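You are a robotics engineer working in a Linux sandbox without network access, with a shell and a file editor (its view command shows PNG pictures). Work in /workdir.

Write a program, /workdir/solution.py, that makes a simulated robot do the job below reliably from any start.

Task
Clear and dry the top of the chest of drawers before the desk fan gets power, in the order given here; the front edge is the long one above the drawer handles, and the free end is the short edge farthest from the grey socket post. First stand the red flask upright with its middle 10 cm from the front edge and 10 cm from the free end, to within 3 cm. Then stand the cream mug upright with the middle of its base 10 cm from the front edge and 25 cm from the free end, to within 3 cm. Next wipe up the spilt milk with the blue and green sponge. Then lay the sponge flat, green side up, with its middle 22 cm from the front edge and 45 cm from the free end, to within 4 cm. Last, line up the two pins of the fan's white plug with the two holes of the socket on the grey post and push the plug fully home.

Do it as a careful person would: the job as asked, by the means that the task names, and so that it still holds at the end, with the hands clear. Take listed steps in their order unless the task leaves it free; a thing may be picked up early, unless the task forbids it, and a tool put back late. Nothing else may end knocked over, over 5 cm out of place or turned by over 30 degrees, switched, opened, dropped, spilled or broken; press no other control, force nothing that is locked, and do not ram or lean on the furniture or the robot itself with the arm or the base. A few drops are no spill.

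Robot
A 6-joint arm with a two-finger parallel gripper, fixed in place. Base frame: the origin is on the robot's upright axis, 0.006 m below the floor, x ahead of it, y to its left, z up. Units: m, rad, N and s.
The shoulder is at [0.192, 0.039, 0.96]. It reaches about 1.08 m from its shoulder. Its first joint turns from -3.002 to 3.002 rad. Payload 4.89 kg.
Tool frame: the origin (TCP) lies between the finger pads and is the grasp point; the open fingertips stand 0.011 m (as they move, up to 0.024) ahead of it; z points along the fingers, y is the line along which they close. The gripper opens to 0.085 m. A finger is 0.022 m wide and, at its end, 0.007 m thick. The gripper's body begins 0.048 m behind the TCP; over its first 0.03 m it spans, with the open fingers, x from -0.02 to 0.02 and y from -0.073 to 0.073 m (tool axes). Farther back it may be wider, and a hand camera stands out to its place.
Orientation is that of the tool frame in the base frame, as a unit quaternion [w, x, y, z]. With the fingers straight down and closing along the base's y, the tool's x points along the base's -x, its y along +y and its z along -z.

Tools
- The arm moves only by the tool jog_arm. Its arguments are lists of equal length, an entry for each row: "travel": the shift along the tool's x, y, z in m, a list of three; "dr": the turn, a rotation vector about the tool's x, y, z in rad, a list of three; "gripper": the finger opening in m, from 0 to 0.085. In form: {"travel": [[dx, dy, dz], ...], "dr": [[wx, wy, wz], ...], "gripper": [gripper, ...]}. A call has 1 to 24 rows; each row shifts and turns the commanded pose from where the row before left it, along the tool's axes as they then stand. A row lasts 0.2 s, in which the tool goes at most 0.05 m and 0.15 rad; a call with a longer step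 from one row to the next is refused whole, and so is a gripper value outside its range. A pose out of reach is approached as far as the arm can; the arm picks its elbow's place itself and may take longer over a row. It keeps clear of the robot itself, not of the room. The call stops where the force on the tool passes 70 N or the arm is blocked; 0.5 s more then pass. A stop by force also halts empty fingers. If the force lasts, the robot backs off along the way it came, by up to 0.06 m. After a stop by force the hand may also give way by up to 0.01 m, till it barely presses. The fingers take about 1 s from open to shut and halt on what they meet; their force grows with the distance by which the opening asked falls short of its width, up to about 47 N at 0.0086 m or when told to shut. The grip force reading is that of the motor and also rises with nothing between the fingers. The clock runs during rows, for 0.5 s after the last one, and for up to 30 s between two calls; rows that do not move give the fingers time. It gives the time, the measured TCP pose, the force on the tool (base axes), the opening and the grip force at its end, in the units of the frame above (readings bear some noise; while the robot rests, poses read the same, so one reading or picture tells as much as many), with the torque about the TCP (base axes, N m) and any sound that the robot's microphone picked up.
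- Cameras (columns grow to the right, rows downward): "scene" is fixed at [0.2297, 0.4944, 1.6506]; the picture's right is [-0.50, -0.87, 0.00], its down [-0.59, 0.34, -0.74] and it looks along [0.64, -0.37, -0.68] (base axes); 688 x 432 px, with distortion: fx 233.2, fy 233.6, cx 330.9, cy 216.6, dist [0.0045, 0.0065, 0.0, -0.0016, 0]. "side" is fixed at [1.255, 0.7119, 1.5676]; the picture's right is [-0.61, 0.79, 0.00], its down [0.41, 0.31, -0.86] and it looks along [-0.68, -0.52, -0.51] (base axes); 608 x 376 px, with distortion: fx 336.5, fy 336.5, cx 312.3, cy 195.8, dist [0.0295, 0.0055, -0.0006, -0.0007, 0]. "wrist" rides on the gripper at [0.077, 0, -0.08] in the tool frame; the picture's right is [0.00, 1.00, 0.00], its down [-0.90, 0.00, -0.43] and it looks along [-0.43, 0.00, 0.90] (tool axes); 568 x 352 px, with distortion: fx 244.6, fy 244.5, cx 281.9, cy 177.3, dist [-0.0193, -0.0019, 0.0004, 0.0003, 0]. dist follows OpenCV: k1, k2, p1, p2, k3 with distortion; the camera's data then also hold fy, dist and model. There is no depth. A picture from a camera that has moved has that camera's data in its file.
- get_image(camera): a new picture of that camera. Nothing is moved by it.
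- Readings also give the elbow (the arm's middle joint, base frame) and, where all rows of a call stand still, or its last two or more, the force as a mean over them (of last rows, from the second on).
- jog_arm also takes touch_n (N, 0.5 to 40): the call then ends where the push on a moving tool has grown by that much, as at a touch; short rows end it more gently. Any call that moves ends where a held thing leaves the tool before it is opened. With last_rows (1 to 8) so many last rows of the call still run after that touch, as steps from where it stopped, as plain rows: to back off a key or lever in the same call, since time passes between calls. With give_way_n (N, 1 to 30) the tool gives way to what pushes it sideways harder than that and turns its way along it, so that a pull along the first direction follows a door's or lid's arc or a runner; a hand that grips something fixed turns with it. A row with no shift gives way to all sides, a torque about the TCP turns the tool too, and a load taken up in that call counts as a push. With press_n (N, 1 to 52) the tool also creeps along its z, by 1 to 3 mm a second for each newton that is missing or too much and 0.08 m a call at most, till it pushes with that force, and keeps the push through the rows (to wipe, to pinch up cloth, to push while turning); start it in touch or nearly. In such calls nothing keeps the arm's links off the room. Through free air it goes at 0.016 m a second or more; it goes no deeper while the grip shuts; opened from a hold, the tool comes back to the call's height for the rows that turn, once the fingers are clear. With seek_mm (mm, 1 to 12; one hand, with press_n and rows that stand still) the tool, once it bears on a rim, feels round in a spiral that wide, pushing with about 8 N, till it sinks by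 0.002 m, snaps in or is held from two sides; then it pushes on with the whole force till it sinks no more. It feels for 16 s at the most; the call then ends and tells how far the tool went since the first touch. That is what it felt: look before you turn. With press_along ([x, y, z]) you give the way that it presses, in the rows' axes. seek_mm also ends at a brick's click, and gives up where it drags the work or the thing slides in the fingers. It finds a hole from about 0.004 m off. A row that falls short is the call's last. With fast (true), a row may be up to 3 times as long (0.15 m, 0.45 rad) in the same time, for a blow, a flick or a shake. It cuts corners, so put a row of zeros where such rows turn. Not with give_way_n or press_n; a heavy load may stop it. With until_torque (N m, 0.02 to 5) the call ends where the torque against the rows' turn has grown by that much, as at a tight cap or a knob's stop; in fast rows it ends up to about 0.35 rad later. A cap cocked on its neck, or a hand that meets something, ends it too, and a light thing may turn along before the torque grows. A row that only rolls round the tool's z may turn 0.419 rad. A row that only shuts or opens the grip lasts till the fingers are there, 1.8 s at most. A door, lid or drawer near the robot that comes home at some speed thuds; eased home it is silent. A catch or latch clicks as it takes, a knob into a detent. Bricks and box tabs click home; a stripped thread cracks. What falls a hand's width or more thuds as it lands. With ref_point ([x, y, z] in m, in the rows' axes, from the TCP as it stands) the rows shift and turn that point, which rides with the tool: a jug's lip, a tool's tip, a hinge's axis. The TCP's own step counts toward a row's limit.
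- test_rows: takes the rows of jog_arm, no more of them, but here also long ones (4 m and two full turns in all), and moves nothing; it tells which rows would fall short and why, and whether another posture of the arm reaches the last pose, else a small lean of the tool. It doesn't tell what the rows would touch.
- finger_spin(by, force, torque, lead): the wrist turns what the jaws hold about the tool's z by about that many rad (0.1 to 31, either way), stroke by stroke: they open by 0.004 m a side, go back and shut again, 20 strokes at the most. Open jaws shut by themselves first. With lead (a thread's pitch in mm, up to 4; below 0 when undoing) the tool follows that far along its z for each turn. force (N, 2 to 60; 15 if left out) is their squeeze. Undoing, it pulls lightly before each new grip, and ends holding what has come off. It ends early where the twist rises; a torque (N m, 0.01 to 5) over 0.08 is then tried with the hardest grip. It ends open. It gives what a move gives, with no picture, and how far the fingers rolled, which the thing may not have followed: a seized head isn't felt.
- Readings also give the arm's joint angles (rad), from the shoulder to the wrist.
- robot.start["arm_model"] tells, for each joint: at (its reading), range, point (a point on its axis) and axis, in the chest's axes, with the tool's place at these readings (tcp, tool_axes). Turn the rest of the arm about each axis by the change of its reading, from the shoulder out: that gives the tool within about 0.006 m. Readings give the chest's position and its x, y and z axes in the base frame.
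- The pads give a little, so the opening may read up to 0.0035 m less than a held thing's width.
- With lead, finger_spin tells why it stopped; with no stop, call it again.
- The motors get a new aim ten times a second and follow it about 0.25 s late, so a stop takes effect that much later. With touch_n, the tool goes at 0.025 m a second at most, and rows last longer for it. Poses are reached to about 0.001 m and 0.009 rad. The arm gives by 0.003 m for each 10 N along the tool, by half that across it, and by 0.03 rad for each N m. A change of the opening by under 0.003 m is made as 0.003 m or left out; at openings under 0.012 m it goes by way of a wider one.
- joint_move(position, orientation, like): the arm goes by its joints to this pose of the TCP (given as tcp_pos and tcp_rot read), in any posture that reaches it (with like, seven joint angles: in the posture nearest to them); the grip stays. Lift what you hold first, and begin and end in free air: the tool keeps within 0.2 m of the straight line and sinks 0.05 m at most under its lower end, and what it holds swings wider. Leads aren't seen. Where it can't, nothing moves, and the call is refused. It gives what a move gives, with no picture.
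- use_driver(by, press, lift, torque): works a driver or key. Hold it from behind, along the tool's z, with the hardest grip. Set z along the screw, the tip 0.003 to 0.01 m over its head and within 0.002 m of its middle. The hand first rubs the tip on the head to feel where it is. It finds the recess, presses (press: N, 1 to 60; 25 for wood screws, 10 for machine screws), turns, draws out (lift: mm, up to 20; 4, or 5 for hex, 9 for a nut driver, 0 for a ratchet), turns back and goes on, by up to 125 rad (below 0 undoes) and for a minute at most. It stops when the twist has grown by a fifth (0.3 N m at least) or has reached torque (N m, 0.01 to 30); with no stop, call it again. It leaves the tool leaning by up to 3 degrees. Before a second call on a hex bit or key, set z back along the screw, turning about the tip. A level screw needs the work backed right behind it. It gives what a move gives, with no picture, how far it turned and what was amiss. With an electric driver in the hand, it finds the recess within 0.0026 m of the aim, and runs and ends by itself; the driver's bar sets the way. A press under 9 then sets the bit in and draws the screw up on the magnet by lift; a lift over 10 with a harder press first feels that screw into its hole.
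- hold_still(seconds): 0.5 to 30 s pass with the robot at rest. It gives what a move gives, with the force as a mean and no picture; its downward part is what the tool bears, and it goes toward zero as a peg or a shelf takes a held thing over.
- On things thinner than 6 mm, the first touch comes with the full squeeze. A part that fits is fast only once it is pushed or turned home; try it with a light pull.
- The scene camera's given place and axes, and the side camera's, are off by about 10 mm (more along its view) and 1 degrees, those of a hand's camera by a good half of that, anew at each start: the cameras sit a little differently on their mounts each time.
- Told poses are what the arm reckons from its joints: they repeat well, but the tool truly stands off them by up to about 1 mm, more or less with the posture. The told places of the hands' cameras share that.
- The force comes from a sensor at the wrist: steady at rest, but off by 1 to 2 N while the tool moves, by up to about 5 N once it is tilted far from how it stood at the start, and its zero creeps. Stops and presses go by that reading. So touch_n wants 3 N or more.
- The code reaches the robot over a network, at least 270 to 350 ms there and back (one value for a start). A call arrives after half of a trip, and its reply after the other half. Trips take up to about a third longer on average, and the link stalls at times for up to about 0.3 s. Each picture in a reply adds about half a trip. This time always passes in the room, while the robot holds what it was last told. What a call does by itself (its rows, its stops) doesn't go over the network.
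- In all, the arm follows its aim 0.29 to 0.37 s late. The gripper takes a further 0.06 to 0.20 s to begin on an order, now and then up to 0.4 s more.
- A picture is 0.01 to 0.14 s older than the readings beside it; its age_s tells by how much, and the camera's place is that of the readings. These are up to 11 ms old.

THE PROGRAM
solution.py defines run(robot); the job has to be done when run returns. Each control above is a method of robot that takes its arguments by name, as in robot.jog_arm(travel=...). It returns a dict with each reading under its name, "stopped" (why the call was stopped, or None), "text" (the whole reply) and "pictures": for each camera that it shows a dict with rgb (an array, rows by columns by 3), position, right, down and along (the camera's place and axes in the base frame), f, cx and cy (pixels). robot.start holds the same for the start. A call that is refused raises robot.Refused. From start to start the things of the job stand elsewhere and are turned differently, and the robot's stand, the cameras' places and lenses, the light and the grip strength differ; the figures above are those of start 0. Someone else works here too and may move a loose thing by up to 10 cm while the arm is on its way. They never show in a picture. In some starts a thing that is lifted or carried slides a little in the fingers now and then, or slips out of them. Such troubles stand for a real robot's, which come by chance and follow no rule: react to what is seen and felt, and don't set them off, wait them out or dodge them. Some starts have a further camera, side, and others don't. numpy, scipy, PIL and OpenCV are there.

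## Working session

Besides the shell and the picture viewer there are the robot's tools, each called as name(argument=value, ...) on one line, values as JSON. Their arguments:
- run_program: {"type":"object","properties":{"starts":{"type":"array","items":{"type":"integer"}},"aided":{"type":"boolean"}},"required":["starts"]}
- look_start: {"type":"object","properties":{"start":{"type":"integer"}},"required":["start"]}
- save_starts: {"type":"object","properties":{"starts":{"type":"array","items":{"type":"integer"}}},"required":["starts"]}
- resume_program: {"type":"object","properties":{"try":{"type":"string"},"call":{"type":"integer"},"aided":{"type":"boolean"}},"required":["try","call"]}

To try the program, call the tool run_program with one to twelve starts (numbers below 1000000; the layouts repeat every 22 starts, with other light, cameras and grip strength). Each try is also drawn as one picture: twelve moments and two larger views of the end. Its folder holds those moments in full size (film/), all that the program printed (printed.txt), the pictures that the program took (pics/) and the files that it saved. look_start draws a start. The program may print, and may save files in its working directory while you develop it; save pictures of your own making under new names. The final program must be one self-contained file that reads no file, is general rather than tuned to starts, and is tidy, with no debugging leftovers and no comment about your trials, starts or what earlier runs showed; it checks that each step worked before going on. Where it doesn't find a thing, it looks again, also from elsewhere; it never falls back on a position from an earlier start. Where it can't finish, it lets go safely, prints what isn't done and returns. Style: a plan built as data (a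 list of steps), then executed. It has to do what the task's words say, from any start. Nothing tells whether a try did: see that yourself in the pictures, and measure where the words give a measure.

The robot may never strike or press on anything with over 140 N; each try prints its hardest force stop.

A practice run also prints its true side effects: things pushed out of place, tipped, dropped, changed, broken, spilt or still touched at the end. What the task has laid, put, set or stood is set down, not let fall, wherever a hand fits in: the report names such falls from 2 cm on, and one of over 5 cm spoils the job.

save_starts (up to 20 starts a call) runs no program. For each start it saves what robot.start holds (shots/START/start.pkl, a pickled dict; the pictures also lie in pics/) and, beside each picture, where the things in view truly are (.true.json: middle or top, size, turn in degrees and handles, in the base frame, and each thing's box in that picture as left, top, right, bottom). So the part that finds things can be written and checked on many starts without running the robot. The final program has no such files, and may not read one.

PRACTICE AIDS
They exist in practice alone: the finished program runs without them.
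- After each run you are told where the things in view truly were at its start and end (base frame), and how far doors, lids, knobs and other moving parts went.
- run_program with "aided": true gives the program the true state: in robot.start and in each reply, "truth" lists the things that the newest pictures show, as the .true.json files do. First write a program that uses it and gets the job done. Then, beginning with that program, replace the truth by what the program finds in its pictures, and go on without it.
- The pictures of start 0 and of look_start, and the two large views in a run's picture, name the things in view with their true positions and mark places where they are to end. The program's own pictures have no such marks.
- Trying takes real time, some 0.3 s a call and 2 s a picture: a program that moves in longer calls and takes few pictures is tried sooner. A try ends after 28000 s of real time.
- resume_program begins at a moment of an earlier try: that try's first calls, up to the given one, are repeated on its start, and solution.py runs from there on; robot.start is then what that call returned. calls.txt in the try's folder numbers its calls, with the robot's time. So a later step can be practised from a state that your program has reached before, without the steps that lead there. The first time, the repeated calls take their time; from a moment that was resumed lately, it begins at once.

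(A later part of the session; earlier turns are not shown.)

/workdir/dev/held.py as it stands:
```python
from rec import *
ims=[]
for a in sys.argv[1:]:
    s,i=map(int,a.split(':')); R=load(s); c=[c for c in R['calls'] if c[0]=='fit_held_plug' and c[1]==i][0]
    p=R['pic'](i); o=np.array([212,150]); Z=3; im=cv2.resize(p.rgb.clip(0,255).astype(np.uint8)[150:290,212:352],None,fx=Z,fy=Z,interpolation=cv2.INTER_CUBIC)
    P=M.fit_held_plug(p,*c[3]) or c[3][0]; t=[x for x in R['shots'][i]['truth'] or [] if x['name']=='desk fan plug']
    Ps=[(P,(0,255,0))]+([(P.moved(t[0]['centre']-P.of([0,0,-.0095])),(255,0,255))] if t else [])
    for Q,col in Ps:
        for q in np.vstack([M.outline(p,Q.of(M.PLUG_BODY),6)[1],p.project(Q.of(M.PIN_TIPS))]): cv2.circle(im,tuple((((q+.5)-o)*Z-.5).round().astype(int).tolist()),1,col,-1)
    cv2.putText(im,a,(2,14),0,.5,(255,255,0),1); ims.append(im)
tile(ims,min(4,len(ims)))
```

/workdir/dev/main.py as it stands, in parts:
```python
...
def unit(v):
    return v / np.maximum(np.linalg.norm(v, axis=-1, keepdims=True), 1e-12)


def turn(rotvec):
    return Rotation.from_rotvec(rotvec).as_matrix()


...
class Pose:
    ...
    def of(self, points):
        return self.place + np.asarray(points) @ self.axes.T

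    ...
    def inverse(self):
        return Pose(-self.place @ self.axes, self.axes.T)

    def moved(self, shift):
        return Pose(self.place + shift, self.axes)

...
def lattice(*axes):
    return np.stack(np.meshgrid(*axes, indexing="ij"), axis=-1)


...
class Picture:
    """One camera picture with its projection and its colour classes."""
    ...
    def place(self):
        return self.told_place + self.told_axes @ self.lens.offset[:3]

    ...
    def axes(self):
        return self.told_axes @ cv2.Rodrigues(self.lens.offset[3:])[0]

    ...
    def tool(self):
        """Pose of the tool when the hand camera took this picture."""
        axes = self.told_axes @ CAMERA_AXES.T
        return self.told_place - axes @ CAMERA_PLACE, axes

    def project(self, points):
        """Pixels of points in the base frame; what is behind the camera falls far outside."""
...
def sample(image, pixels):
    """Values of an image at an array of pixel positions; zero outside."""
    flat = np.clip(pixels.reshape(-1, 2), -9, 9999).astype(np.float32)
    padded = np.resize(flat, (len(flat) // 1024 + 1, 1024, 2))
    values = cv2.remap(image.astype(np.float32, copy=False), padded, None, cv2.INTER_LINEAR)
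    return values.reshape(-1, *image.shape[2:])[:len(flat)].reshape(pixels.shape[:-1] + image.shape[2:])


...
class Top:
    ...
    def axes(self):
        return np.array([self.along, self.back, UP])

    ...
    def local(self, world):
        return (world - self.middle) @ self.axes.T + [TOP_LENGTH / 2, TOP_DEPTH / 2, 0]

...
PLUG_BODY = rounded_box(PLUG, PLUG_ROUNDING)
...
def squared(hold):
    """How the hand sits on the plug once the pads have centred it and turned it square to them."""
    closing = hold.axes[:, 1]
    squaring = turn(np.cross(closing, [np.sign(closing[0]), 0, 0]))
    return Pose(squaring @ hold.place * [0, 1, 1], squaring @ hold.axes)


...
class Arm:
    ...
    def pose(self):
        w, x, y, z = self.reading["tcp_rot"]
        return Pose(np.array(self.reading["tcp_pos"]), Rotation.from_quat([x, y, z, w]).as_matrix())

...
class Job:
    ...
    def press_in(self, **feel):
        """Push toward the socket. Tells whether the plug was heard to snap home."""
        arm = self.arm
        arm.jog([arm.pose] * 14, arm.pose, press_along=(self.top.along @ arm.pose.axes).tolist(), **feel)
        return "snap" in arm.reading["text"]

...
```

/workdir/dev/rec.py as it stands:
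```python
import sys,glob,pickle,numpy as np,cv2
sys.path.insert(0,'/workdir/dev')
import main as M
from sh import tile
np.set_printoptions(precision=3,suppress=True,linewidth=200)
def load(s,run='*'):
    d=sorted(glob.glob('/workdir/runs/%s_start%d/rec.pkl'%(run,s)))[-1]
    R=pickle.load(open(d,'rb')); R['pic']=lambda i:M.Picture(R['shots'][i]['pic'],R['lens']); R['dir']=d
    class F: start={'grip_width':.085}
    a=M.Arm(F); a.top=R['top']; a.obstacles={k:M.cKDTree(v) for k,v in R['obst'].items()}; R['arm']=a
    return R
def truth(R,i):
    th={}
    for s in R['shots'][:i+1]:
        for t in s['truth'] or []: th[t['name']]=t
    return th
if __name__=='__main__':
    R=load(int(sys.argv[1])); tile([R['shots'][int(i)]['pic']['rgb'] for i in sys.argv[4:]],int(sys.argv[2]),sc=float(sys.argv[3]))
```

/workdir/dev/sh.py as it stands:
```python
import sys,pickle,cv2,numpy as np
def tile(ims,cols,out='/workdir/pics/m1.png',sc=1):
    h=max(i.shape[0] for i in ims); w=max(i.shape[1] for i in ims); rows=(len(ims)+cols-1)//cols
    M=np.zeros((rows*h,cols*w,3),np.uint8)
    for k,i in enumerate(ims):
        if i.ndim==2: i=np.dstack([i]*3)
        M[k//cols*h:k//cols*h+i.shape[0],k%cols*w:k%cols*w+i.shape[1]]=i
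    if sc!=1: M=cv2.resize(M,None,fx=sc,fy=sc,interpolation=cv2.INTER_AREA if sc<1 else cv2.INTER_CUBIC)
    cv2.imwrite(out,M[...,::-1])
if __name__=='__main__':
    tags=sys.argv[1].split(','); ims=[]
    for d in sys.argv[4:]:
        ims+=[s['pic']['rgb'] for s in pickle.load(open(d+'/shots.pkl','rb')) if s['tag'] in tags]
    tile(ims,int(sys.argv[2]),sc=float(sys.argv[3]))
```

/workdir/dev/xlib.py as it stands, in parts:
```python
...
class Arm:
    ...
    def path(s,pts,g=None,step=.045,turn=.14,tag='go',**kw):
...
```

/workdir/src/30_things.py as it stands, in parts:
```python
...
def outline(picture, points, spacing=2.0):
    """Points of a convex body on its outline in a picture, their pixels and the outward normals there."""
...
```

```bash
cd /workdir/dev && python3 held.py 34:80 30:66 30:85 31:57 31:68 31:80 && python3 - <<'E'
from rec import *
for s,i in [(34,80),(30,66),(30,67),(30,85),(31,57),(31,68),(31,69),(31,80)]:
    R=load(s); c=[c for c in R['calls'] if c[0]=='fit_held_plug' and c[1]==i][0]
    P=c[2] or c[3][0]; T=truth(R,i); t=T['desk fan plug']; so=T['socket']; top=R['top']
    has=any(x['name']=='desk fan plug' for x in R['shots'][i]['truth'])
    print(s,i,has,'plug true-est',((t['centre']-P.of([0,0,-.0095]))@top.axes.T*1000).round(1),'tilt',t['tilt'],'dyaw',t['yaw']-so['yaw'],'z',np.diff(t['foot_top_z']),'sock true-est',((so['centre']-R['socket'])@top.axes.T*1000-[11,0,0]).round(1))
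E
```

```text
34 80 True plug true-est [ 0.6 -0.5  1.2] tilt 90 dyaw -1.0 z [0.041] sock true-est [0.9 0.2 0.4]
30 66 True plug true-est [ 6.7 -1.  -2.9] tilt 128 dyaw -3.0 z [0.059] sock true-est [-0.4  0.8 -0.3]
30 67 True plug true-est [ 6.1  0.4 -2.2] tilt 129 dyaw -2.0 z [0.059] sock true-est [-0.4  0.8 -0.3]
30 85 True plug true-est [ 0.2  0.3 -1. ] tilt 89 dyaw 0.0 z [0.042] sock true-est [-0.4  0.8 -0.3]
31 57 True plug true-est [-0.7 -0.3 -9.2] tilt 68 dyaw 0.0 z [0.054] sock true-est [-0.2  0.1 -0.2]
31 68 True plug true-est [ 0.6 -0.   3.8] tilt 108 dyaw 0.0 z [0.052] sock true-est [-0.2  0.1 -0.2]
31 69 True plug true-est [ 0.3 -0.2  0.3] tilt 105 dyaw 0.0 z [0.05] sock true-est [-0.2  0.1 -0.2]
31 80 True plug true-est [ 0.6 -0.2 -2.7] tilt 86 dyaw 0.0 z [0.043] sock true-est [-0.2  0.1 -0.2]
```

View /workdir/pics/m1.png

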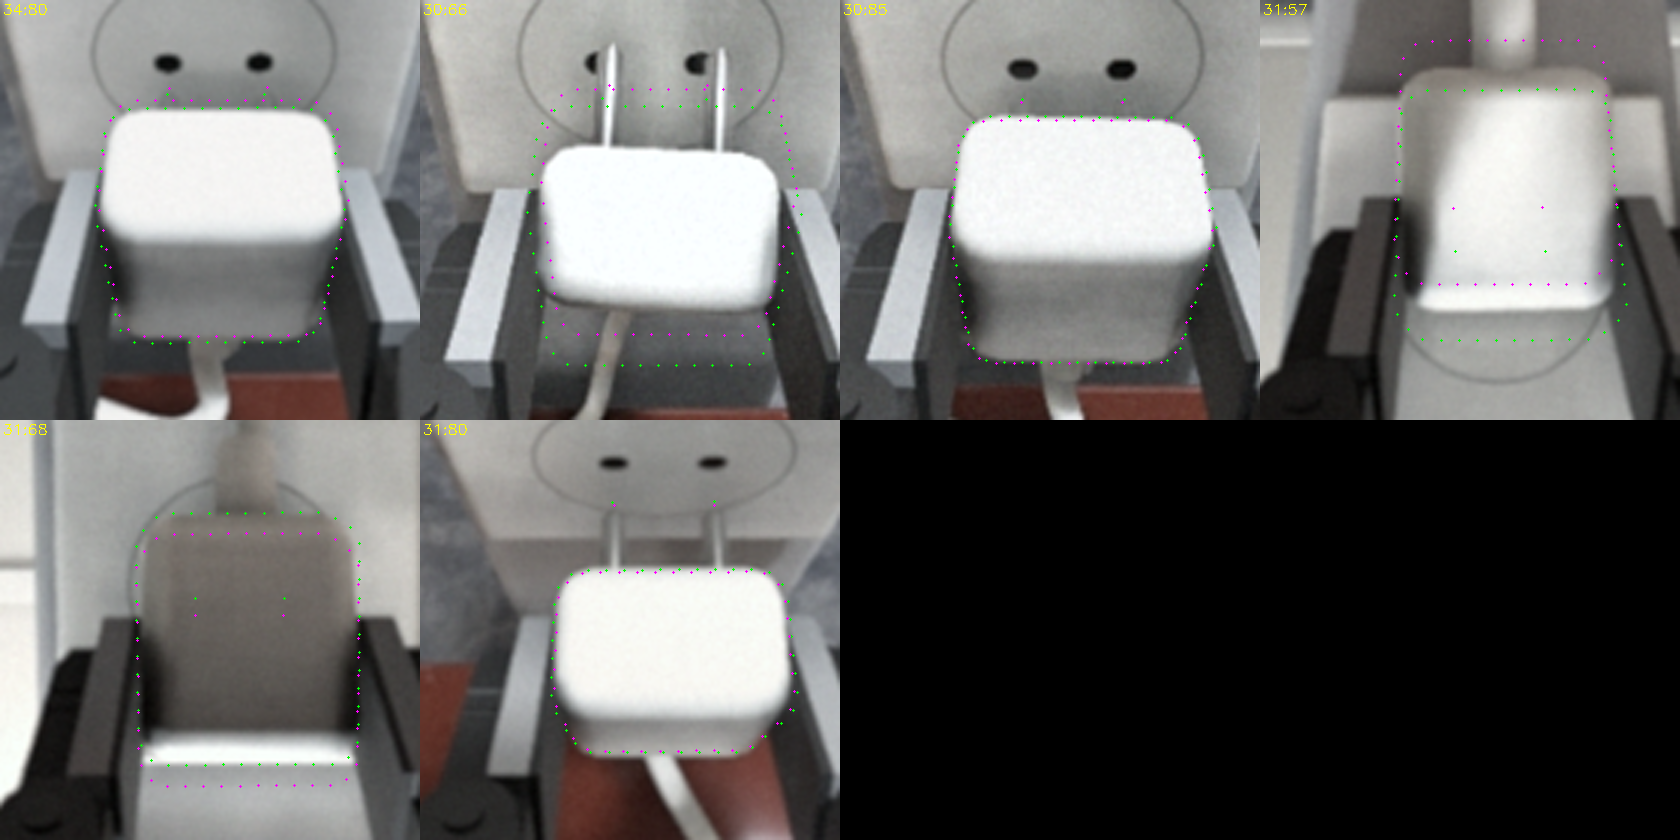

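```bash
cd /workdir/dev && cat > stage.py <<'E'
from rec import *
import glob,re
for d in sorted(glob.glob('/workdir/runs/%s_start*/rec.pkl'%sys.argv[1])):
    run,s=re.search(r'(\d+)_start(\d+)',d).groups(); R=load(int(s),run)
    for c in R['calls']:
        if c[0]!='refind_plug': continue
        i=c[1]; E=c[3][0]; P=c[2] or E
        def cam(k):
            p=R['pic'](k); return M.Pose(p.place,p.axes if abs(p.axes[:,2]@np.array(R['shots'][k]['pic']['along']))>.99 else p.axes.T)
        def err(k,Q):
            t=[x for x in R['shots'][k]['truth'] or [] if x['name']=='desk fan plug']
            if not t: return '-'
            return '%+.0f/%.0f'%(t[0].get('tilt',0)-np.degrees(np.arccos(Q.axes[2,2])),1000*np.linalg.norm(t[0]['centre']-Q.of([0,0,-.0095])))
        H=cam(i).inverse()@P; out=[]; k=i+1
        while k<len(R['shots']) and re.search('bring_plug|check_plug',R['shots'][k]['tag']): out.append(err(k,cam(k)@H)); k+=1
        print(run,s,i,'look',err(i-1,E),'down',err(i,E),'refind',err(i,P),'|',' '.join(out[:2]+['..']+out[len(out)//2:len(out)//2+1]+['..']+out[-1:]), 'park'*('park' in R['shots'][i+1]['tag']))
E
python3 stage.py '02[2-4]'
```

```text
022 14 53 look -1/1 down -1/1 refind -1/1 | +1/1 +2/1 .. +2/1 .. +2/1 park
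022 14 63 look -0/1 down +1/4 refind -1/1 | -4/5 -3/5 .. +4/5 .. +4/5 park
022 14 79 look -0/1 down -0/1 refind -0/2 | -0/2 +0/2 .. +0/2 .. -0/2 
023 0 53 look -1/1 down -1/1 refind -1/2 | .. .. 
023 0 60 look -2/1 down -2/1 refind -0/2 | -0/2 -1/1 .. -0/2 .. -0/2 
023 2 53 look -0/1 down -0/1 refind -2/1 | +2/1 +1/1 .. +1/1 .. +2/1 
023 3 53 look -0/1 down -0/1 refind -2/1 | .. .. 
023 3 60 look -1/2 down -1/2 refind +1/1 | +2/2 +2/1 .. +2/1 .. +2/1 
023 4 53 look -1/2 down -1/2 refind +0/3 | -0/3 +0/3 .. +0/2 .. -0/2 
023 5 66 look -2/1 down -2/1 refind -2/1 | -1/1 -0/1 .. -3/1 .. -5/1 
023 6 53 look +1/0 down +1/0 refind +1/2 | +1/2 +1/2 .. +1/2 .. +1/2 park
023 6 66 look +1/1 down +1/1 refind -1/1 | .. .. 
023 6 73 look +1/1 down +1/1 refind -0/1 | -1/1 -0/1 .. -0/1 .. +2/2 
024 30 53 look -0/1 down +8/4 refind -0/1 | +37/8 +38/8 .. +18/7 .. +39/6 
024 30 74 look +0/1 down +0/1 refind -1/1 | -0/2 -1/2 .. -0/1 .. -1/1 
024 31 53 look +1/1 down +1/1 refind +0/2 | +0/1 -22/9 .. -22/9 .. -22/10 
024 31 64 look +0/1 down +0/1 refind +17/4 | +17/5 +17/4 .. +18/5 .. +15/4 
024 31 76 look -0/1 down -0/1 refind +1/1 | -2/2 -4/3 .. -4/2 .. -4/3 
024 32 53 look -1/0 down -1/0 refind -2/1 | .. .. 
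024 32 66 look -1/0 down -1/0 refind -3/1 | .. .. 
024 32 79 look -0/1 down -0/1 refind -1/1 | +12/8 +14/8 .. +14/8 .. +14/8 park
024 32 89 look +0/1 down +0/1 refind +0/1 | +1/1 +1/1 .. -1/1 .. -1/1 
024 33 71 look -0/1 down -0/1 refind +0/2 | -1/2 -1/1 .. +6/2 .. +8/2 
024 34 53 look +1/2 down +32/5 refind +29/6 | +31/6 +31/5 .. +25/4 .. +27/4 park
024 34 70 look -0/2 down -0/2 refind -0/1 | -0/1 -0/2 .. +0/2 .. +0/2 
024 35 55 look +1/1 down -0/2 refind +0/1 | +0/1 -0/2 .. -1/2 .. +7/3 park
024 35 72 look +1/1 down +1/1 refind +0/2 | +0/2 +0/2 .. -1/1 .. -0/2 
024 37 53 look -2/1 down -2/1 refind -1/1 | -2/0 -1/1 .. -2/1 .. -1/1 
024 38 62 look -1/1 down -1/1 refind -2/1 | -2/2 -1/1 .. -1/1 .. -1/2 
024 39 62 look -1/2 down -1/2 refind +0/2 | -0/2 -1/1 .. -0/2 .. -1/1 
024 40 53 look +0/1 down +0/1 refind -1/1 | -1/2 -0/2 .. +1/2 .. +1/2 
024 42 53 look -0/1 down -0/1 refind +0/1 | -0/1 +0/2 .. -0/2 .. +0/2 
024 43 53 look +0/1 down +0/1 refind -0/2 | +0/2 -1/2 .. +0/2 .. +0/2 
```

```bash
cd /workdir && sed -n 1,137p src/10_picture.py | sed -n 28,137p
```

```text
    def place(self):
        return self.told_place + self.told_axes @ self.lens.offset[:3]

    @property
    def axes(self):
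        return self.told_axes @ cv2.Rodrigues(self.lens.offset[3:])[0]

    @property
    def tool(self):
        """Pose of the tool when the hand camera took this picture."""
        axes = self.told_axes @ CAMERA_AXES.T
        return self.told_place - axes @ CAMERA_PLACE, axes

    def project(self, points):
        """Pixels of points in the base frame; what is behind the camera falls far outside."""
        q = (points - self.place) @ self.axes
        depth = np.maximum(q[..., 2], 0.4 * np.hypot(q[..., 0], q[..., 1]) + 1e-6)
        x, y = q[..., 0] / depth, q[..., 1] / depth
        k1, k2, p1, p2, k3 = self.dist
        r2 = x * x + y * y
        gain = 1 + r2 * (k1 + r2 * (k2 + r2 * k3))
        bent = np.stack([x * gain + 2 * p1 * x * y + p2 * (r2 + 2 * x * x),
                         y * gain + 2 * p2 * x * y + p1 * (r2 + 2 * y * y)], axis=-1)
        return bent * self.focal + self.middle

    def rays(self, pixels):
        bent = ((np.asarray(pixels, float) - self.middle) / self.focal).reshape(-1, 1, 2)
        flat = cv2.undistortPoints(bent, np.eye(3), self.dist).reshape(-1, 2)
        return unit(np.column_stack([flat, np.ones(len(flat))]) @ self.axes.T)

    def on_plane(self, pixels, point, normal=UP):
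        rays = self.rays(pixels)
        return self.place + rays * (((point - self.place) @ normal) / (rays @ normal))[:, None]

    def shows(self, pixels, border=3):
        """Which pixels lie in the picture and clear of the open fingers."""
        size = np.array(self.rgb.shape[1::-1])
        inside = np.all((pixels >= border) & (pixels <= size - 1 - border), axis=-1)
        x, y = np.moveaxis((pixels - self.middle) / self.focal, -1, 0)
        finger = (y > 0.10) & (np.abs(x) > 0.26) & (np.abs(x) < 0.45 + 1.6 * y)
        return inside & ~finger & (y < 0.62)

    def top_colour(self):
        red, warm = self.r - self.g, self.g - self.b
        return (self.r > 1.35 * self.g) & (warm > 0.0) & (warm < 0.5 * red) & ~self.flask_colour()

    def flask_colour(self):
        return (self.r > 2.75 * self.g) & (np.abs(self.g - self.b) < 0.11 * (self.r - self.g))

    def mug_colour(self):
        return (self.b < 0.92 * self.g) & (self.r > 0.95 * self.g) & (self.r < 1.2 * self.g) & (self.g > 40)

    def pale(self):
        return (self.b > 0.78 * self.r) & (self.b < 1.08 * self.r) & (self.g > 95)

    def grey(self):
        """White things, also where they lie in the shade."""
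        return (self.g > 0.8 * self.r) & (self.g > 45)

    def green(self):
        return (self.g > 1.25 * self.r) & (self.g > 1.12 * self.b) & (self.g > 20)

    def blue(self):
        return (self.b > 1.5 * self.r) & (self.b > 1.15 * self.g) & (self.b > 20)


def sample(image, pixels):
    """Values of an image at an array of pixel positions; zero outside."""
    flat = np.clip(pixels.reshape(-1, 2), -9, 9999).astype(np.float32)
    padded = np.resize(flat, (len(flat) // 1024 + 1, 1024, 2))
    values = cv2.remap(image.astype(np.float32, copy=False), padded, None, cv2.INTER_LINEAR)
    return values.reshape(-1, *image.shape[2:])[:len(flat)].reshape(pixels.shape[:-1] + image.shape[2:])


def nearest_edges(image, pixels, normals, reach):
    """Offsets along the normals to the clearest edge, and its strength.

    A one-channel image has to fall along the normal; a colour image may change in any way.
    """
    steps = np.arange(-reach - 1.5, reach + 1.6, 0.5)
    line = pixels[:, None] + steps[:, None] * normals[:, None]
    aside = (normals @ [[0, 1], [-1, 0]])[:, None]
    profile = sum(sample(image, line + k * aside) for k in (-1, 0, 1)) / 3
    slope = 2 * ndimage.gaussian_filter1d(profile, 1.4, axis=1, order=1, mode="nearest")
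    slope = np.linalg.norm(slope, axis=2) if image.ndim == 3 else -slope
    before, here, after = slope[:, :-2], slope[:, 1:-1], slope[:, 2:]
    peaks = np.where((here >= before) & (here > after), np.maximum(here, 0), 0)
    best = np.argmax(peaks * np.exp(-(steps[1:-1] / (reach + 1)) ** 2), axis=1)
    at = np.arange(len(best)), best
    shift = 0.25 * (after[at] - before[at]) / np.maximum(2 * here[at] - before[at] - after[at], 1e-6)
    return steps[best + 1] + np.clip(shift, -0.5, 0.5), peaks[at]


def votes(pictures, masks, points):
    """For each point: in how many pictures it falls on the mask, and in how many it shows."""
    hits, seen = 0, 0
    for picture, mask in zip(pictures, masks):
        pixels = picture.project(points)
        shown = picture.shows(pixels)
        hits, seen = hits + sample(mask, pixels) * shown, seen + shown.astype(int)
    return hits, seen


def biggest_part(mask):
    labels, count = ndimage.label(mask)
    if not count:
        return np.zeros(mask.shape, bool)
    return labels == 1 + np.argmax(np.bincount(labels.ravel())[1:])
```

```bash
cd /workdir && grep -n "def outline" -A50 src/30_things.py | sed -n 1,52p; cd dev; cat > hset.py <<'E'
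# data set of held-plug pictures with the true pose in the plane of the pads
from rec import *
import glob,re
D=[]
for d in sorted(glob.glob('/workdir/runs/%s_start*/rec.pkl'%sys.argv[1])):
    run,s=re.search(r'(\d+)_start(\d+)',d).groups(); R=load(int(s),run)
    for c in R['calls']:
        if c[0]!='refind_plug': continue
        i=c[1]; P=c[2] or c[3][0]; tool=lambda k:M.Pose(*R['pic'](k).tool)
        hold=M.squared(P.inverse()@tool(i)); k=i+1
        while k<len(R['shots']) and re.search('bring_plug|check_plug',R['shots'][k]['tag']):
            sh=R['shots'][k]; t=[x for x in sh['truth'] or [] if x['name']=='desk fan plug']
            if t and abs(sh['width']-.036)<.0012:
                E=tool(k)@hold.inverse(); best=None
                for a in np.radians(np.arange(-50,51,1)):
                    ax=E.axes@M.turn([a,0,0]); pl=t[0]['centre']+ax[:,2]*.0095
                    cost=abs(np.degrees(np.arccos(ax[2,2]))-t[0].get('tilt',0))+np.linalg.norm(pl-E.place)*500+abs(a)*3
                    if not best or cost<best[0]: best=cost,M.Pose(pl,ax),np.degrees(a)
                p=R['pic'](k); ray=M.unit(E.place-p.place); hit=R['top'].local(p.place+ray*(R['top'].height-p.place[2])/ray[2]) if ray[2]<-.05 else np.array([9,9,9.])
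                D.append(dict(id='%s:%s:%d'%(run,s,k),grasp=i,pic=sh['pic'],lens=R['lens'],E=E,T=best[1],a=best[2],hit=hit,tag=sh['tag'].split('/')[-1]))
            k+=1
pickle.dump(D,open('hset.pkl','wb')); print(len(D), sum(abs(d['a'])>8 for d in D))
E
python3 hset.py '02[2-4]'; cat > hshow.py <<'E'
from rec import *
def crop(d,Ps,Z=2,lab=''):
    p=M.Picture(d['pic'],d['lens']); o=np.array([212,130]); im=cv2.resize(p.rgb.clip(0,255).astype(np.uint8)[130:290,212:352],None,fx=Z,fy=Z,interpolation=cv2.INTER_CUBIC)
    for Q,col in zip(Ps,[(255,0,255),(0,255,0),(0,200,255)]):
        if Q is None: continue
        for q in np.vstack([M.outline(p,Q.of(M.PLUG_BODY),6)[1],p.project(Q.of(M.PIN_TIPS))]): cv2.circle(im,tuple((((q+.5)-o)*Z-.5).round().astype(int).tolist()),1,col,-1)
    cv2.putText(im,d['id']+' '+lab,(2,14),0,.45,(255,255,0),1); return im
if __name__=='__main__':
    D=pickle.load(open('hset.pkl','rb')); seen=set(); ims=[]
    for d in D:
        k=d['id'].split(':')[1],d['grasp']
        if k not in seen: seen.add(k); ims.append(crop(d,[d['T']],lab='%.0f'%d['a']))
    tile(ims[6:24],6)
E
python3 hshow.py
```

```text
9:def outline(picture, points, spacing=2.0):
10-    """Points of a convex body on its outline in a picture, their pixels and the outward normals there."""
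11-    pixels = picture.project(points)
12-    hull = cv2.convexHull(pixels.astype(np.float32), returnPoints=False)[:, 0]
13-    hull = np.append(hull, hull[0])
14-    sides = np.diff(pixels[hull], axis=0)
15-    run = np.r_[0, np.cumsum(np.linalg.norm(sides, axis=1))]
16-    at = np.linspace(0, run[-1], int(np.clip(run[-1] / spacing, 16, 240)), endpoint=False)
17-    normals = unit(sides)[np.searchsorted(run, at, side="right") - 1] @ [[0, -1], [1, 0]]
18-    rim = np.column_stack([np.interp(at, run, c) for c in points[hull].T])
19-    return rim, picture.project(rim), normals
20-
21-
22-def fit_outline(pictures, body, place, axes, freedom, reaches, find_edges):
23-    """Move a convex body till its outline lies on edges of the pictures.
24-
25-    freedom has a column (shift, turn) for each way it may move, as long as that move is likely.
26-    Gives the pose and the share of the outline that has found an edge.
27-    """
28-    for reach in reaches:
29-        slopes, gaps, count = [], [], 0
30-        for picture in pictures:
31-            rim, pixels, normals = outline(picture, place + body @ axes.T)
32-            offsets, shown, clear = find_edges(picture, pixels, normals, reach)
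33-            moves = freedom[:3].T[:, None] + np.cross(freedom[3:].T[:, None], rim - place)
34-            slope = np.sum((picture.project(rim + 0.01 * moves) - pixels) * normals, axis=2).T / 0.01
35-            slopes.append(slope[shown & clear])
36-            gaps.append(offsets[shown & clear])
37-            count += shown.sum()
38-        slopes, gaps = np.vstack(slopes), np.concatenate(gaps)
39-        step = np.zeros(freedom.shape[1])
40-        for scale in np.geomspace(reach, max(0.5, reach / 5), 5):
41-            weighted = slopes.T / (1 + ((gaps - slopes @ step) / scale) ** 2)
42-            step = np.linalg.solve(weighted @ slopes + 4 * np.eye(len(step)), weighted @ gaps)
43-        place, axes = place + freedom[:3] @ step, turn(freedom[3:] @ step) @ axes
44-    return place, axes, np.sum(np.abs(gaps - slopes @ step) < 1.2) / max(count, 1)
45-
46-
47-def colour_edges(picture, pixels, normals, reach):
48-    offsets, strength = nearest_edges(np.sqrt(picture.rgb + 8), pixels, normals, reach)
49-    return offsets, picture.shows(pixels), strength > 0.3
50-
51-
52-def find_upright(pictures, top, parts, profile):
53-    """Foot of a standing round thing. parts: (points inside it, a mask for each picture, least share on it)."""
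54-    spots = top.world(lattice(np.arange(0, TOP_LENGTH, 0.008), np.arange(0, TOP_DEPTH, 0.008), [0])).reshape(-1, 3)
55-    for _ in range(2):
56-        shares = []
57-        for points, masks, _ in parts:
58-            hits, seen = votes(pictures, masks, spots[:, None] + points)
59-            shares.append(hits.sum(axis=1) / (seen.sum(axis=1) + 0.15 * len(points) * len(pictures)))
167 29
```

View /workdir/pics/m1.png

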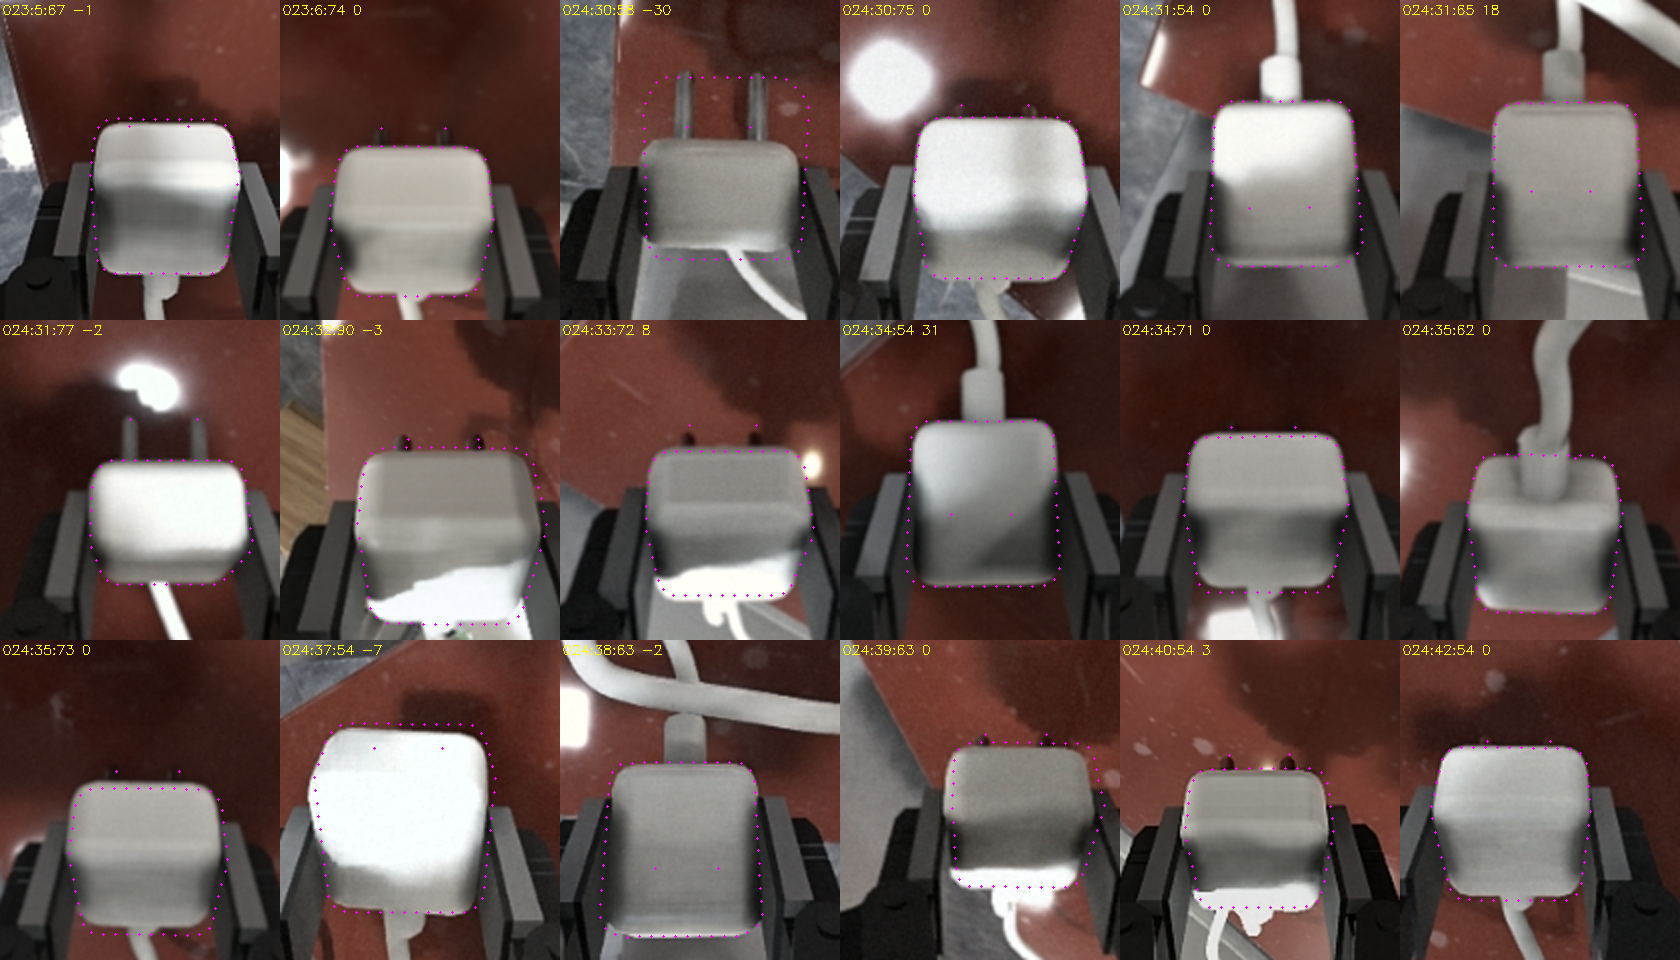

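```bash
cd /workdir/dev && cat > t_held.py <<'E'
from hshow import *
from main import *
def fit(picture, expected, SAT=.8, PW=.1, SW=5, blur=.9):
    image=cv2.GaussianBlur(np.sqrt(picture.rgb+8),(0,0),blur); gy,gx=np.gradient(image,axis=(0,1))
    tool=Pose(*picture.tool); sight=unit(expected.place-picture.place); x=expected.axes[:,0]
    shifts=lattice([-0.0008,0,0.0008],np.arange(-0.01,0.0101,0.0004),np.arange(-0.009,0.0091,0.0015)).reshape(-1,3)
    moves=shifts@[x,np.cross(sight,x),sight]; pivot=tool.of([0,0,0.015]); res=[]
    for pitch in np.radians(np.arange(-48,49,3)):
        r=turn(x*pitch); P=Pose(pivot+r@(expected.place-pivot),r@expected.axes)
        rim,_,n=outline(picture,P.of(PLUG_BODY),4); q=np.abs(tool.inverse().of(rim))
        free=(q[:,0]>0.012)|(q[:,2]>0.025)|(q[:,1]<0.015)
        px=picture.project(rim[free]+moves[:,None]); n=n[free]
        g=np.linalg.norm(sample(gx,px)*n[:,:1]+sample(gy,px)*n[:,1:],axis=-1)
        sc=(g/(g+SAT)).mean(axis=1); tot=sc-PW*abs(pitch)-SW*np.linalg.norm(shifts,axis=1); k=np.argmax(tot)
        res.append((tot[k],sc[k],np.degrees(pitch),P.moved(moves[k])))
    return max(res,key=lambda r:r[0]),res
def one(d):
    p=M.Picture(d['pic'],d['lens']); return fit(p,d['E'],*A)[0]
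if __name__=='__main__':
    from multiprocessing import Pool
    A=[float(a) for a in sys.argv[1:]]
    D=pickle.load(open('hset.pkl','rb')); out=Pool(8).map(one,D); last=None; E=[]
    for d,o in zip(D,out):
        k=d['id'].split(':')[1],d['grasp']
        if k==('30',53): d['a']=38
        if k!=last: print('\n',d['id'],end=' '); last=k
        ontop=.03<d['hit'][1]<.4 and d['hit'][0]<.84
        print('%d>%d%s'%(round(d['a']),round(o[2]),'' if ontop else '*'),end=' '); E.append((abs(d['a']-o[2]),ontop,o[1]))
    E=np.array(E); print(); 
    for m in (E[:,1]>0,E[:,1]==0): print(m.sum(),np.percentile(E[m,0],[50,80,90,95,100]),np.percentile(E[m,2],[0,10,50]))
E
time python3 t_held.py
```

```text
 022:14:54 1>0 2>0 2>0 
 022:14:80 1>0 0>0 1>0* 0>0* 0>0* 
 023:0:61 0>0* 0>0* -1>0* 0>0* 0>0* 0>9* 0>0* 
 023:2:54 2>-3* 1>-3* 1>-48* 2>18* 
 023:3:61 2>0* 2>6* 2>0* 
 023:4:54 -1>0* -1>3* -1>0* -1>0* 0>0* 0>0* 0>0* 0>0* 
 023:5:67 -1>0 0>0 -1>3* -3>-3* -5>-3* -6>-3* -5>0* -5>-3* -5>0* -5>0* 
 023:6:74 0>0 0>3 -1>3 -2>3 -1>0 0>0* 3>3* 2>0* 2>3* 
 024:30:58 38>0* 38>-39* 38>0* 38>6* 38>30* 38>30* 38>30* 38>12* 38>-3* 38>0* 
 024:30:75 0>0* -1>0 -1>0* -1>0* 0>0* -1>0* -1>0* -1>0* -1>0* -1>0* -1>0* 
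 024:31:54 0>-6* -22>0* -22>-3* -22>6* 
 024:31:65 18>3* 18>15* 18>3* 18>12* 15>6* 
 024:31:77 -2>0 -4>-3* -4>-3* -4>-3* 
 024:32:90 -3>0 2>0 -1>-3* -1>0* -1>0* -1>0* 
 024:33:72 8>0 3>0 4>3 8>6 7>6* 8>6* 8>27* 8>27* 
 024:34:54 31>0 31>3 30>3 31>3 31>0 30>0 31>0 30>0 31>0 31>0 
 024:34:71 0>0 0>3 0>3 0>3 1>3 0>0 0>3* 0>0* 0>0* 0>0* 
 024:35:62 0>0 0>0 0>0 0>0 
 024:35:73 0>0 0>0 -1>0 0>3 -2>0 -1>0* -1>0* 0>0* 0>0* 0>0* 
 024:37:54 -7>0 -2>-3* -2>0* -1>-3* -1>0* 
 024:38:63 -2>0* -1>0* -1>0* 
 024:39:63 0>18* -6>0 -2>0* -1>0* -1>0* -1>0* -1>0* 
 024:40:54 3>0 -3>12 -1>0 -1>0 1>0* 1>0* 1>0* 1>0* 
 024:42:54 0>0 1>0 0>0* 0>0* 0>0* 
 024:43:54 11>0 4>12 2>0 1>0 1>0* 0>0* 0>0* 0>0* 
57 [ 2.  10.4 30.  31.  31. ] [0.468 0.625 0.7  ]
110 [ 1.   6.4 19.  35.3 77. ] [0.366 0.496 0.657]
real	0m32.601s
user	1m2.161s
sys	0m1.456s
```

```bash
cd /workdir/dev && cat > ins.py <<'E'
import sys,glob,re,numpy as np
v=lambda s:np.array(s.split(),float)
for d in sorted(glob.glob('/workdir/runs/%s_start*/log.txt'%sys.argv[1])):
    L=open(d).read().split('\n')
    for i,l in enumerate(L):
        if not l.startswith('home'): continue
        h=v(re.search(r'\[(.*)\]',l)[1]); out=[]
        P=lambda l:re.search(r't(\d+) \[(.*?)\] F \[(.*?)\] M \[(.*?)\] g (\S+)',l)
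        m0=P(L[i-1]); t0=int(m0[1])
        for l in L[i+1:i+12]:
            m=P(l)
            if not m or ('touch_n' not in l and 'press_n' not in l):
                if any('push_plug' in x for x in L[i+1:i+12]): continue
                break
            out.append('%s d%.1f %ds F%.0f M%.1f%s%s'%('seek' if 'seek' in l else 'press' if 'press_n' in l else 'touch',(v(m[2])[0]-h[0])*1000+19,int(m[1])-t0,np.linalg.norm(v(m[3])-v(m0[3])),np.linalg.norm(v(m[4])-v(m0[4])),' SNAP'*('snap' in l),' g'+m[5] if float(m[5])>.0366 else '')); t0=int(m[1])
        print(d.split('/')[-2],' | '.join(out))
E
python3 ins.py '02[1-4]'
```

```text
022_start14 touch d2.3 2s F1 M0.0 | seek d20.1 4s F6 M0.1 SNAP
023_start0 touch d1.7 2s F3 M0.2 | seek d19.1 5s F6 M0.1 SNAP
023_start2 touch d5.7 2s F1 M0.2 | seek d10.7 17s F21 M1.1 | press d20.6 4s F51 M1.0 SNAP
023_start3 touch d2.7 2s F2 M0.2 g0.0369 | seek d15.2 9s F6 M0.1 | press d23.0 4s F51 M0.4 SNAP
023_start4 touch d-0.1 2s F1 M0.1 | seek d19.8 7s F5 M0.2 SNAP
023_start5 touch d0.8 2s F1 M0.1 | seek d9.5 4s F3 M0.3 | press d20.0 3s F45 M0.5 SNAP
023_start6 touch d5.2 2s F3 M0.2 | seek d19.2 10s F6 M0.2 SNAP
024_start30 touch d-3.9 1s F0 M0.0 | seek d-2.6 18s F8 M0.2
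024_start30 touch d-3.0 1s F0 M0.1 | seek d-2.4 18s F8 M0.1
024_start30 touch d4.2 2s F1 M0.1 | seek d18.5 8s F3 M0.1 SNAP
024_start31 touch d-0.4 2s F0 M0.0 | seek d-0.4 18s F7 M0.1
024_start31 touch d-0.9 2s F0 M0.0 | seek d4.8 6s F3 M0.1
024_start31 touch d-1.3 2s F0 M0.1 | seek d10.4 9s F5 M0.2 | press d19.1 4s F48 M0.3 SNAP
024_start32 touch d4.7 3s F1 M0.1 | seek d8.8 17s F8 M1.4 | press d15.0 4s F48 M1.3 g0.0367 | touch d-7.0 14s F2 M0.1 | press d-0.6 4s F51 M0.2 SNAP
024_start33 touch d-0.5 2s F1 M0.1 | seek d19.6 8s F4 M0.3 SNAP
024_start34 touch d5.4 2s F1 M0.1 | seek d11.4 18s F21 M1.7 | press d20.2 4s F54 M1.4 g0.0378
024_start35 touch d5.3 2s F2 M0.1 | seek d20.2 7s F3 M0.2 SNAP
024_start37 touch d0.3 2s F1 M0.1 g0.0372 | seek d21.2 6s F6 M0.2 SNAP
024_start38 touch d6.3 3s F2 M0.0 | seek d20.8 5s F4 M0.2 SNAP
024_start39 touch d0.6 2s F2 M0.1 | seek d19.5 5s F6 M0.1 SNAP
024_start40 touch d1.7 2s F2 M0.1 | seek d20.4 5s F5 M0.1 SNAP
024_start42 touch d1.8 2s F1 M0.1 | seek d19.6 4s F6 M0.5 SNAP
024_start43 touch d2.2 2s F1 M0.1 | seek d20.0 10s F4 M0.1 SNAP
```

```bash
cd /workdir && sed -n '223,226p' runs/024_start34/calls.txt | cut -c1-120; grep -n "touch_n': 4" runs/024_start32/log.txt | grep "insert_plug t" | cut -c1-60;  cat > solution.py <<'E'
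import sys; sys.path.insert(0,'/workdir/dev')
from rec import *
def run(robot):
    s=34 if abs(robot.start['tcp_pos'][0]-.468)<.01 else 32
    R=load(s,'024'); j=M.Job(robot); j.top=j.arm.top=R['top']
    def show(): r=j.arm.reading; print(j.top.local(j.arm.pose.place)*1000,r['wrist_force'],r['moment'],r['grip_width'],'snap' in r['text'])
    show(); j.press_in(press_n=20,give_way_n=2); show(); j.press_in(press_n=52,give_way_n=2); show(); j.press_in(press_n=3); show()
E
```

```text
223 459.9 s jog_arm
224 462.0 s jog_arm
225 479.8 s jog_arm
226 483.5 s jog_arm
651:277 plug_in/insert_plug t634 [0.8495 0.0766 0.1351] F [ 
```

resume_program(try="024_start34", call=224)

```text
start 34: the program ran to its end; ended at 475 s after 3 calls; force stops 0; side effects: none; picture: runs/025_start34/film.png
truly, at the start (base frame, m): vacuum flask middle [0.576, 0.046, 1.038], turned -82.0 degrees; chest top top [0.639, -0.081, 0.912], turned -91.0 degrees; mug middle [0.612, -0.08, 0.959], turned 179.0 degrees; sponge middle [0.759, -0.009, 0.928]; desk fan plug middle [0.438, -0.312, 0.933], turned -157.0 degrees; socket middle [0.468, -0.54, 1.042], turned 179.0 degrees; desk fan cord middle [0.47, -0.324, 0.941]; flask cup middle [0.577, 0.046, 1.144], turned -82.0 degrees; desk fan vanes middle [0.746, -0.333, 1.177], turned to -0.0 degrees (shut 0.0, open 180.0); desk fan middle [0.707, -0.347, 1.111], turned 109.0 degrees
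truly, at the end (base frame, m): vacuum flask middle [0.509, 0.26, 1.038], turned -53.0 degrees; chest top top [0.639, -0.081, 0.912], turned -91.0 degrees; mug middle [0.488, 0.106, 0.959], turned -151.0 degrees; sponge middle [0.62, -0.085, 0.928]; desk fan plug middle [0.469, -0.512, 1.039], turned 175.0 degrees; socket middle [0.468, -0.54, 1.042], turned 179.0 degrees; desk fan cord middle [0.554, -0.435, 0.964]; desk fan middle [0.707, -0.347, 1.111], turned 109.0 degrees; desk fan vanes middle [0.746, -0.333, 1.177], turned to -0.0 degrees (shut 0.0, open 180.0); desk fan speed dial middle [0.773, -0.324, 0.959], turned to 0.0 degrees (shut 0.0, open 120.0)
truly, parts that move: desk fan vanes turns from 0 (shut) to 180 (open) degrees: -0 at the start, -0 to -0 on the way, -0 at the end; spray bottle trigger turns from 0 (shut) to 20 (open) degrees: -0 at the start, -0 to -0 on the way, -0 at the end; desk fan speed dial turns from 0 (shut) to 120 (open) degrees: 0 at the start, 0 to 0 on the way, 0 at the end; top chest drawer slides from 0 (shut) to 381 (open) mm: -0 at the start, -0 to -0 on the way, -0 at the end; second chest drawer slides from 0 (shut) to 381 (open) mm: 0 at the start, 0 to 0 on the way, 0 at the end
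[850.864  76.087 136.402] [1.7, -4.7, 1.3] [0.35, 0.3, -0.18] 0.0363 False
[889.776  75.824 135.602] [1.9, 20.5, -1.0] [0.24, 0.37, -0.08] 0.0854 False
[890.686  75.341 134.702] [2.9, 50.5, -2.7] [-0.05, 0.35, -0.34] 0.0862 False
[890.389  75.136 134.802] [7.9, 1.7, 2.9] [0.24, 0.38, -0.22] 0.0854 False
```

```bash
cd /workdir && sed -i "s/j.top=j.arm.top=R\['top'\]/j.top=j.arm.top=R['top']; j.arm.opening=0.0/" solution.py
```

```text
(no output)
```

resume_program(try="024_start34", call=224)

```text
start 34: the program ran to its end; ended at 474 s after 3 calls; force stops 0; side effects: fan plug is still touched; picture: runs/026_start34/film.png
truly, at the start (base frame, m): vacuum flask middle [0.576, 0.046, 1.038], turned -82.0 degrees; chest top top [0.639, -0.081, 0.912], turned -91.0 degrees; mug middle [0.612, -0.08, 0.959], turned 179.0 degrees; sponge middle [0.759, -0.009, 0.928]; desk fan plug middle [0.438, -0.312, 0.933], turned -157.0 degrees; socket middle [0.468, -0.54, 1.042], turned 179.0 degrees; desk fan cord middle [0.47, -0.324, 0.941]; flask cup middle [0.577, 0.046, 1.144], turned -82.0 degrees; desk fan vanes middle [0.746, -0.333, 1.177], turned to -0.0 degrees (shut 0.0, open 180.0); desk fan middle [0.707, -0.347, 1.111], turned 109.0 degrees
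truly, at the end (base frame, m): vacuum flask middle [0.509, 0.26, 1.038], turned -53.0 degrees; chest top top [0.639, -0.081, 0.912], turned -91.0 degrees; mug middle [0.488, 0.106, 0.959], turned -151.0 degrees; sponge middle [0.62, -0.085, 0.928]; desk fan plug middle [0.468, -0.527, 1.042], turned 179.0 degrees; socket middle [0.468, -0.54, 1.042], turned 179.0 degrees; desk fan cord middle [0.551, -0.436, 0.967]; desk fan middle [0.707, -0.347, 1.111], turned 109.0 degrees; desk fan vanes middle [0.746, -0.333, 1.177], turned to -0.0 degrees (shut 0.0, open 180.0); desk fan speed dial middle [0.773, -0.324, 0.959], turned to 0.0 degrees (shut 0.0, open 120.0)
truly, parts that move: desk fan vanes turns from 0 (shut) to 180 (open) degrees: -0 at the start, -0 to -0 on the way, -0 at the end; desk fan speed dial turns from 0 (shut) to 120 (open) degrees: 0 at the start, 0 to 0 on the way, 0 at the end
[850.864  76.087 136.402] [1.7, -4.7, 1.3] [0.35, 0.3, -0.18] 0.0363 False
[859.663  76.254 137.002] [1.7, 19.6, 0.1] [0.36, 0.37, -0.22] 0.0363 False
[866.871  75.89  137.402] [1.4, 49.4, 1.3] [0.65, 0.36, -0.28] 0.0359 True
[866.775  75.689 137.102] [4.5, 5.5, 6.5] [0.38, 0.29, -0.06] 0.0359 False
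```

resume_program(try="024_start32", call=277)

```text
start 32: the program ran to its end; ended at 645 s after 3 calls; force stops 0; side effects: fan plug is still touched; picture: runs/027_start32/film.png
truly, at the start (base frame, m): vacuum flask middle [0.541, 0.157, 1.052], turned 122.0 degrees; chest top top [0.676, -0.049, 0.925], turned -92.0 degrees; mug middle [0.478, -0.216, 0.973], turned 178.0 degrees; sponge middle [0.681, 0.0, 0.941]; desk fan plug middle [0.512, -0.462, 0.947], turned 106.0 degrees; socket middle [0.501, -0.507, 1.055], turned 178.0 degrees; desk fan cord middle [0.59, -0.407, 0.951]; desk fan vanes middle [0.781, -0.303, 1.19], turned to -0.0 degrees (shut 0.0, open 180.0); desk fan middle [0.742, -0.316, 1.125], turned 108.0 degrees
truly, at the end (base frame, m): vacuum flask middle [0.549, 0.296, 1.052], turned 121.0 degrees; chest top top [0.676, -0.049, 0.925], turned -92.0 degrees; mug middle [0.528, 0.137, 0.973], turned -151.0 degrees; sponge middle [0.657, -0.058, 0.941]; desk fan plug middle [0.501, -0.494, 1.055], turned 178.0 degrees; socket middle [0.501, -0.507, 1.055], turned 178.0 degrees; desk fan cord middle [0.56, -0.405, 0.967]; desk fan middle [0.742, -0.316, 1.125], turned 108.0 degrees; desk fan vanes middle [0.781, -0.303, 1.19], turned to -0.0 degrees (shut 0.0, open 180.0); desk fan speed dial middle [0.808, -0.294, 0.972], turned to 0.0 degrees (shut 0.0, open 120.0)
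truly, parts that move: desk fan vanes turns from 0 (shut) to 180 (open) degrees: -0 at the start, -0 to -0 on the way, -0 at the end; spray bottle trigger turns from 0 (shut) to 20 (open) degrees: -0 at the start, -0 to -0 on the way, -0 at the end; desk fan speed dial turns from 0 (shut) to 120 (open) degrees: 0 at the start, 0 to 0 on the way, 0 at the end; top chest drawer slides from 0 (shut) to 381 (open) mm: -0 at the start, -0 to -0 on the way, -0 at the end; second chest drawer slides from 0 (shut) to 381 (open) mm: 0 at the start, 0 to 0 on the way, 0 at the end
[849.642  76.616 134.99 ] [0.7, 1.7, -4.7] [-0.57, 0.12, -0.11] 0.036 False
[857.035  76.94  135.19 ] [0.3, 19.3, -6.0] [-0.56, 0.21, -0.18] 0.036 False
[863.641  76.84  134.69 ] [2.0, 52.2, -6.5] [-0.3, 0.2, -0.03] 0.036 True
[863.548  76.637 134.39 ] [8.0, 3.7, -1.0] [-0.46, 0.19, 0.07] 0.036 False
```

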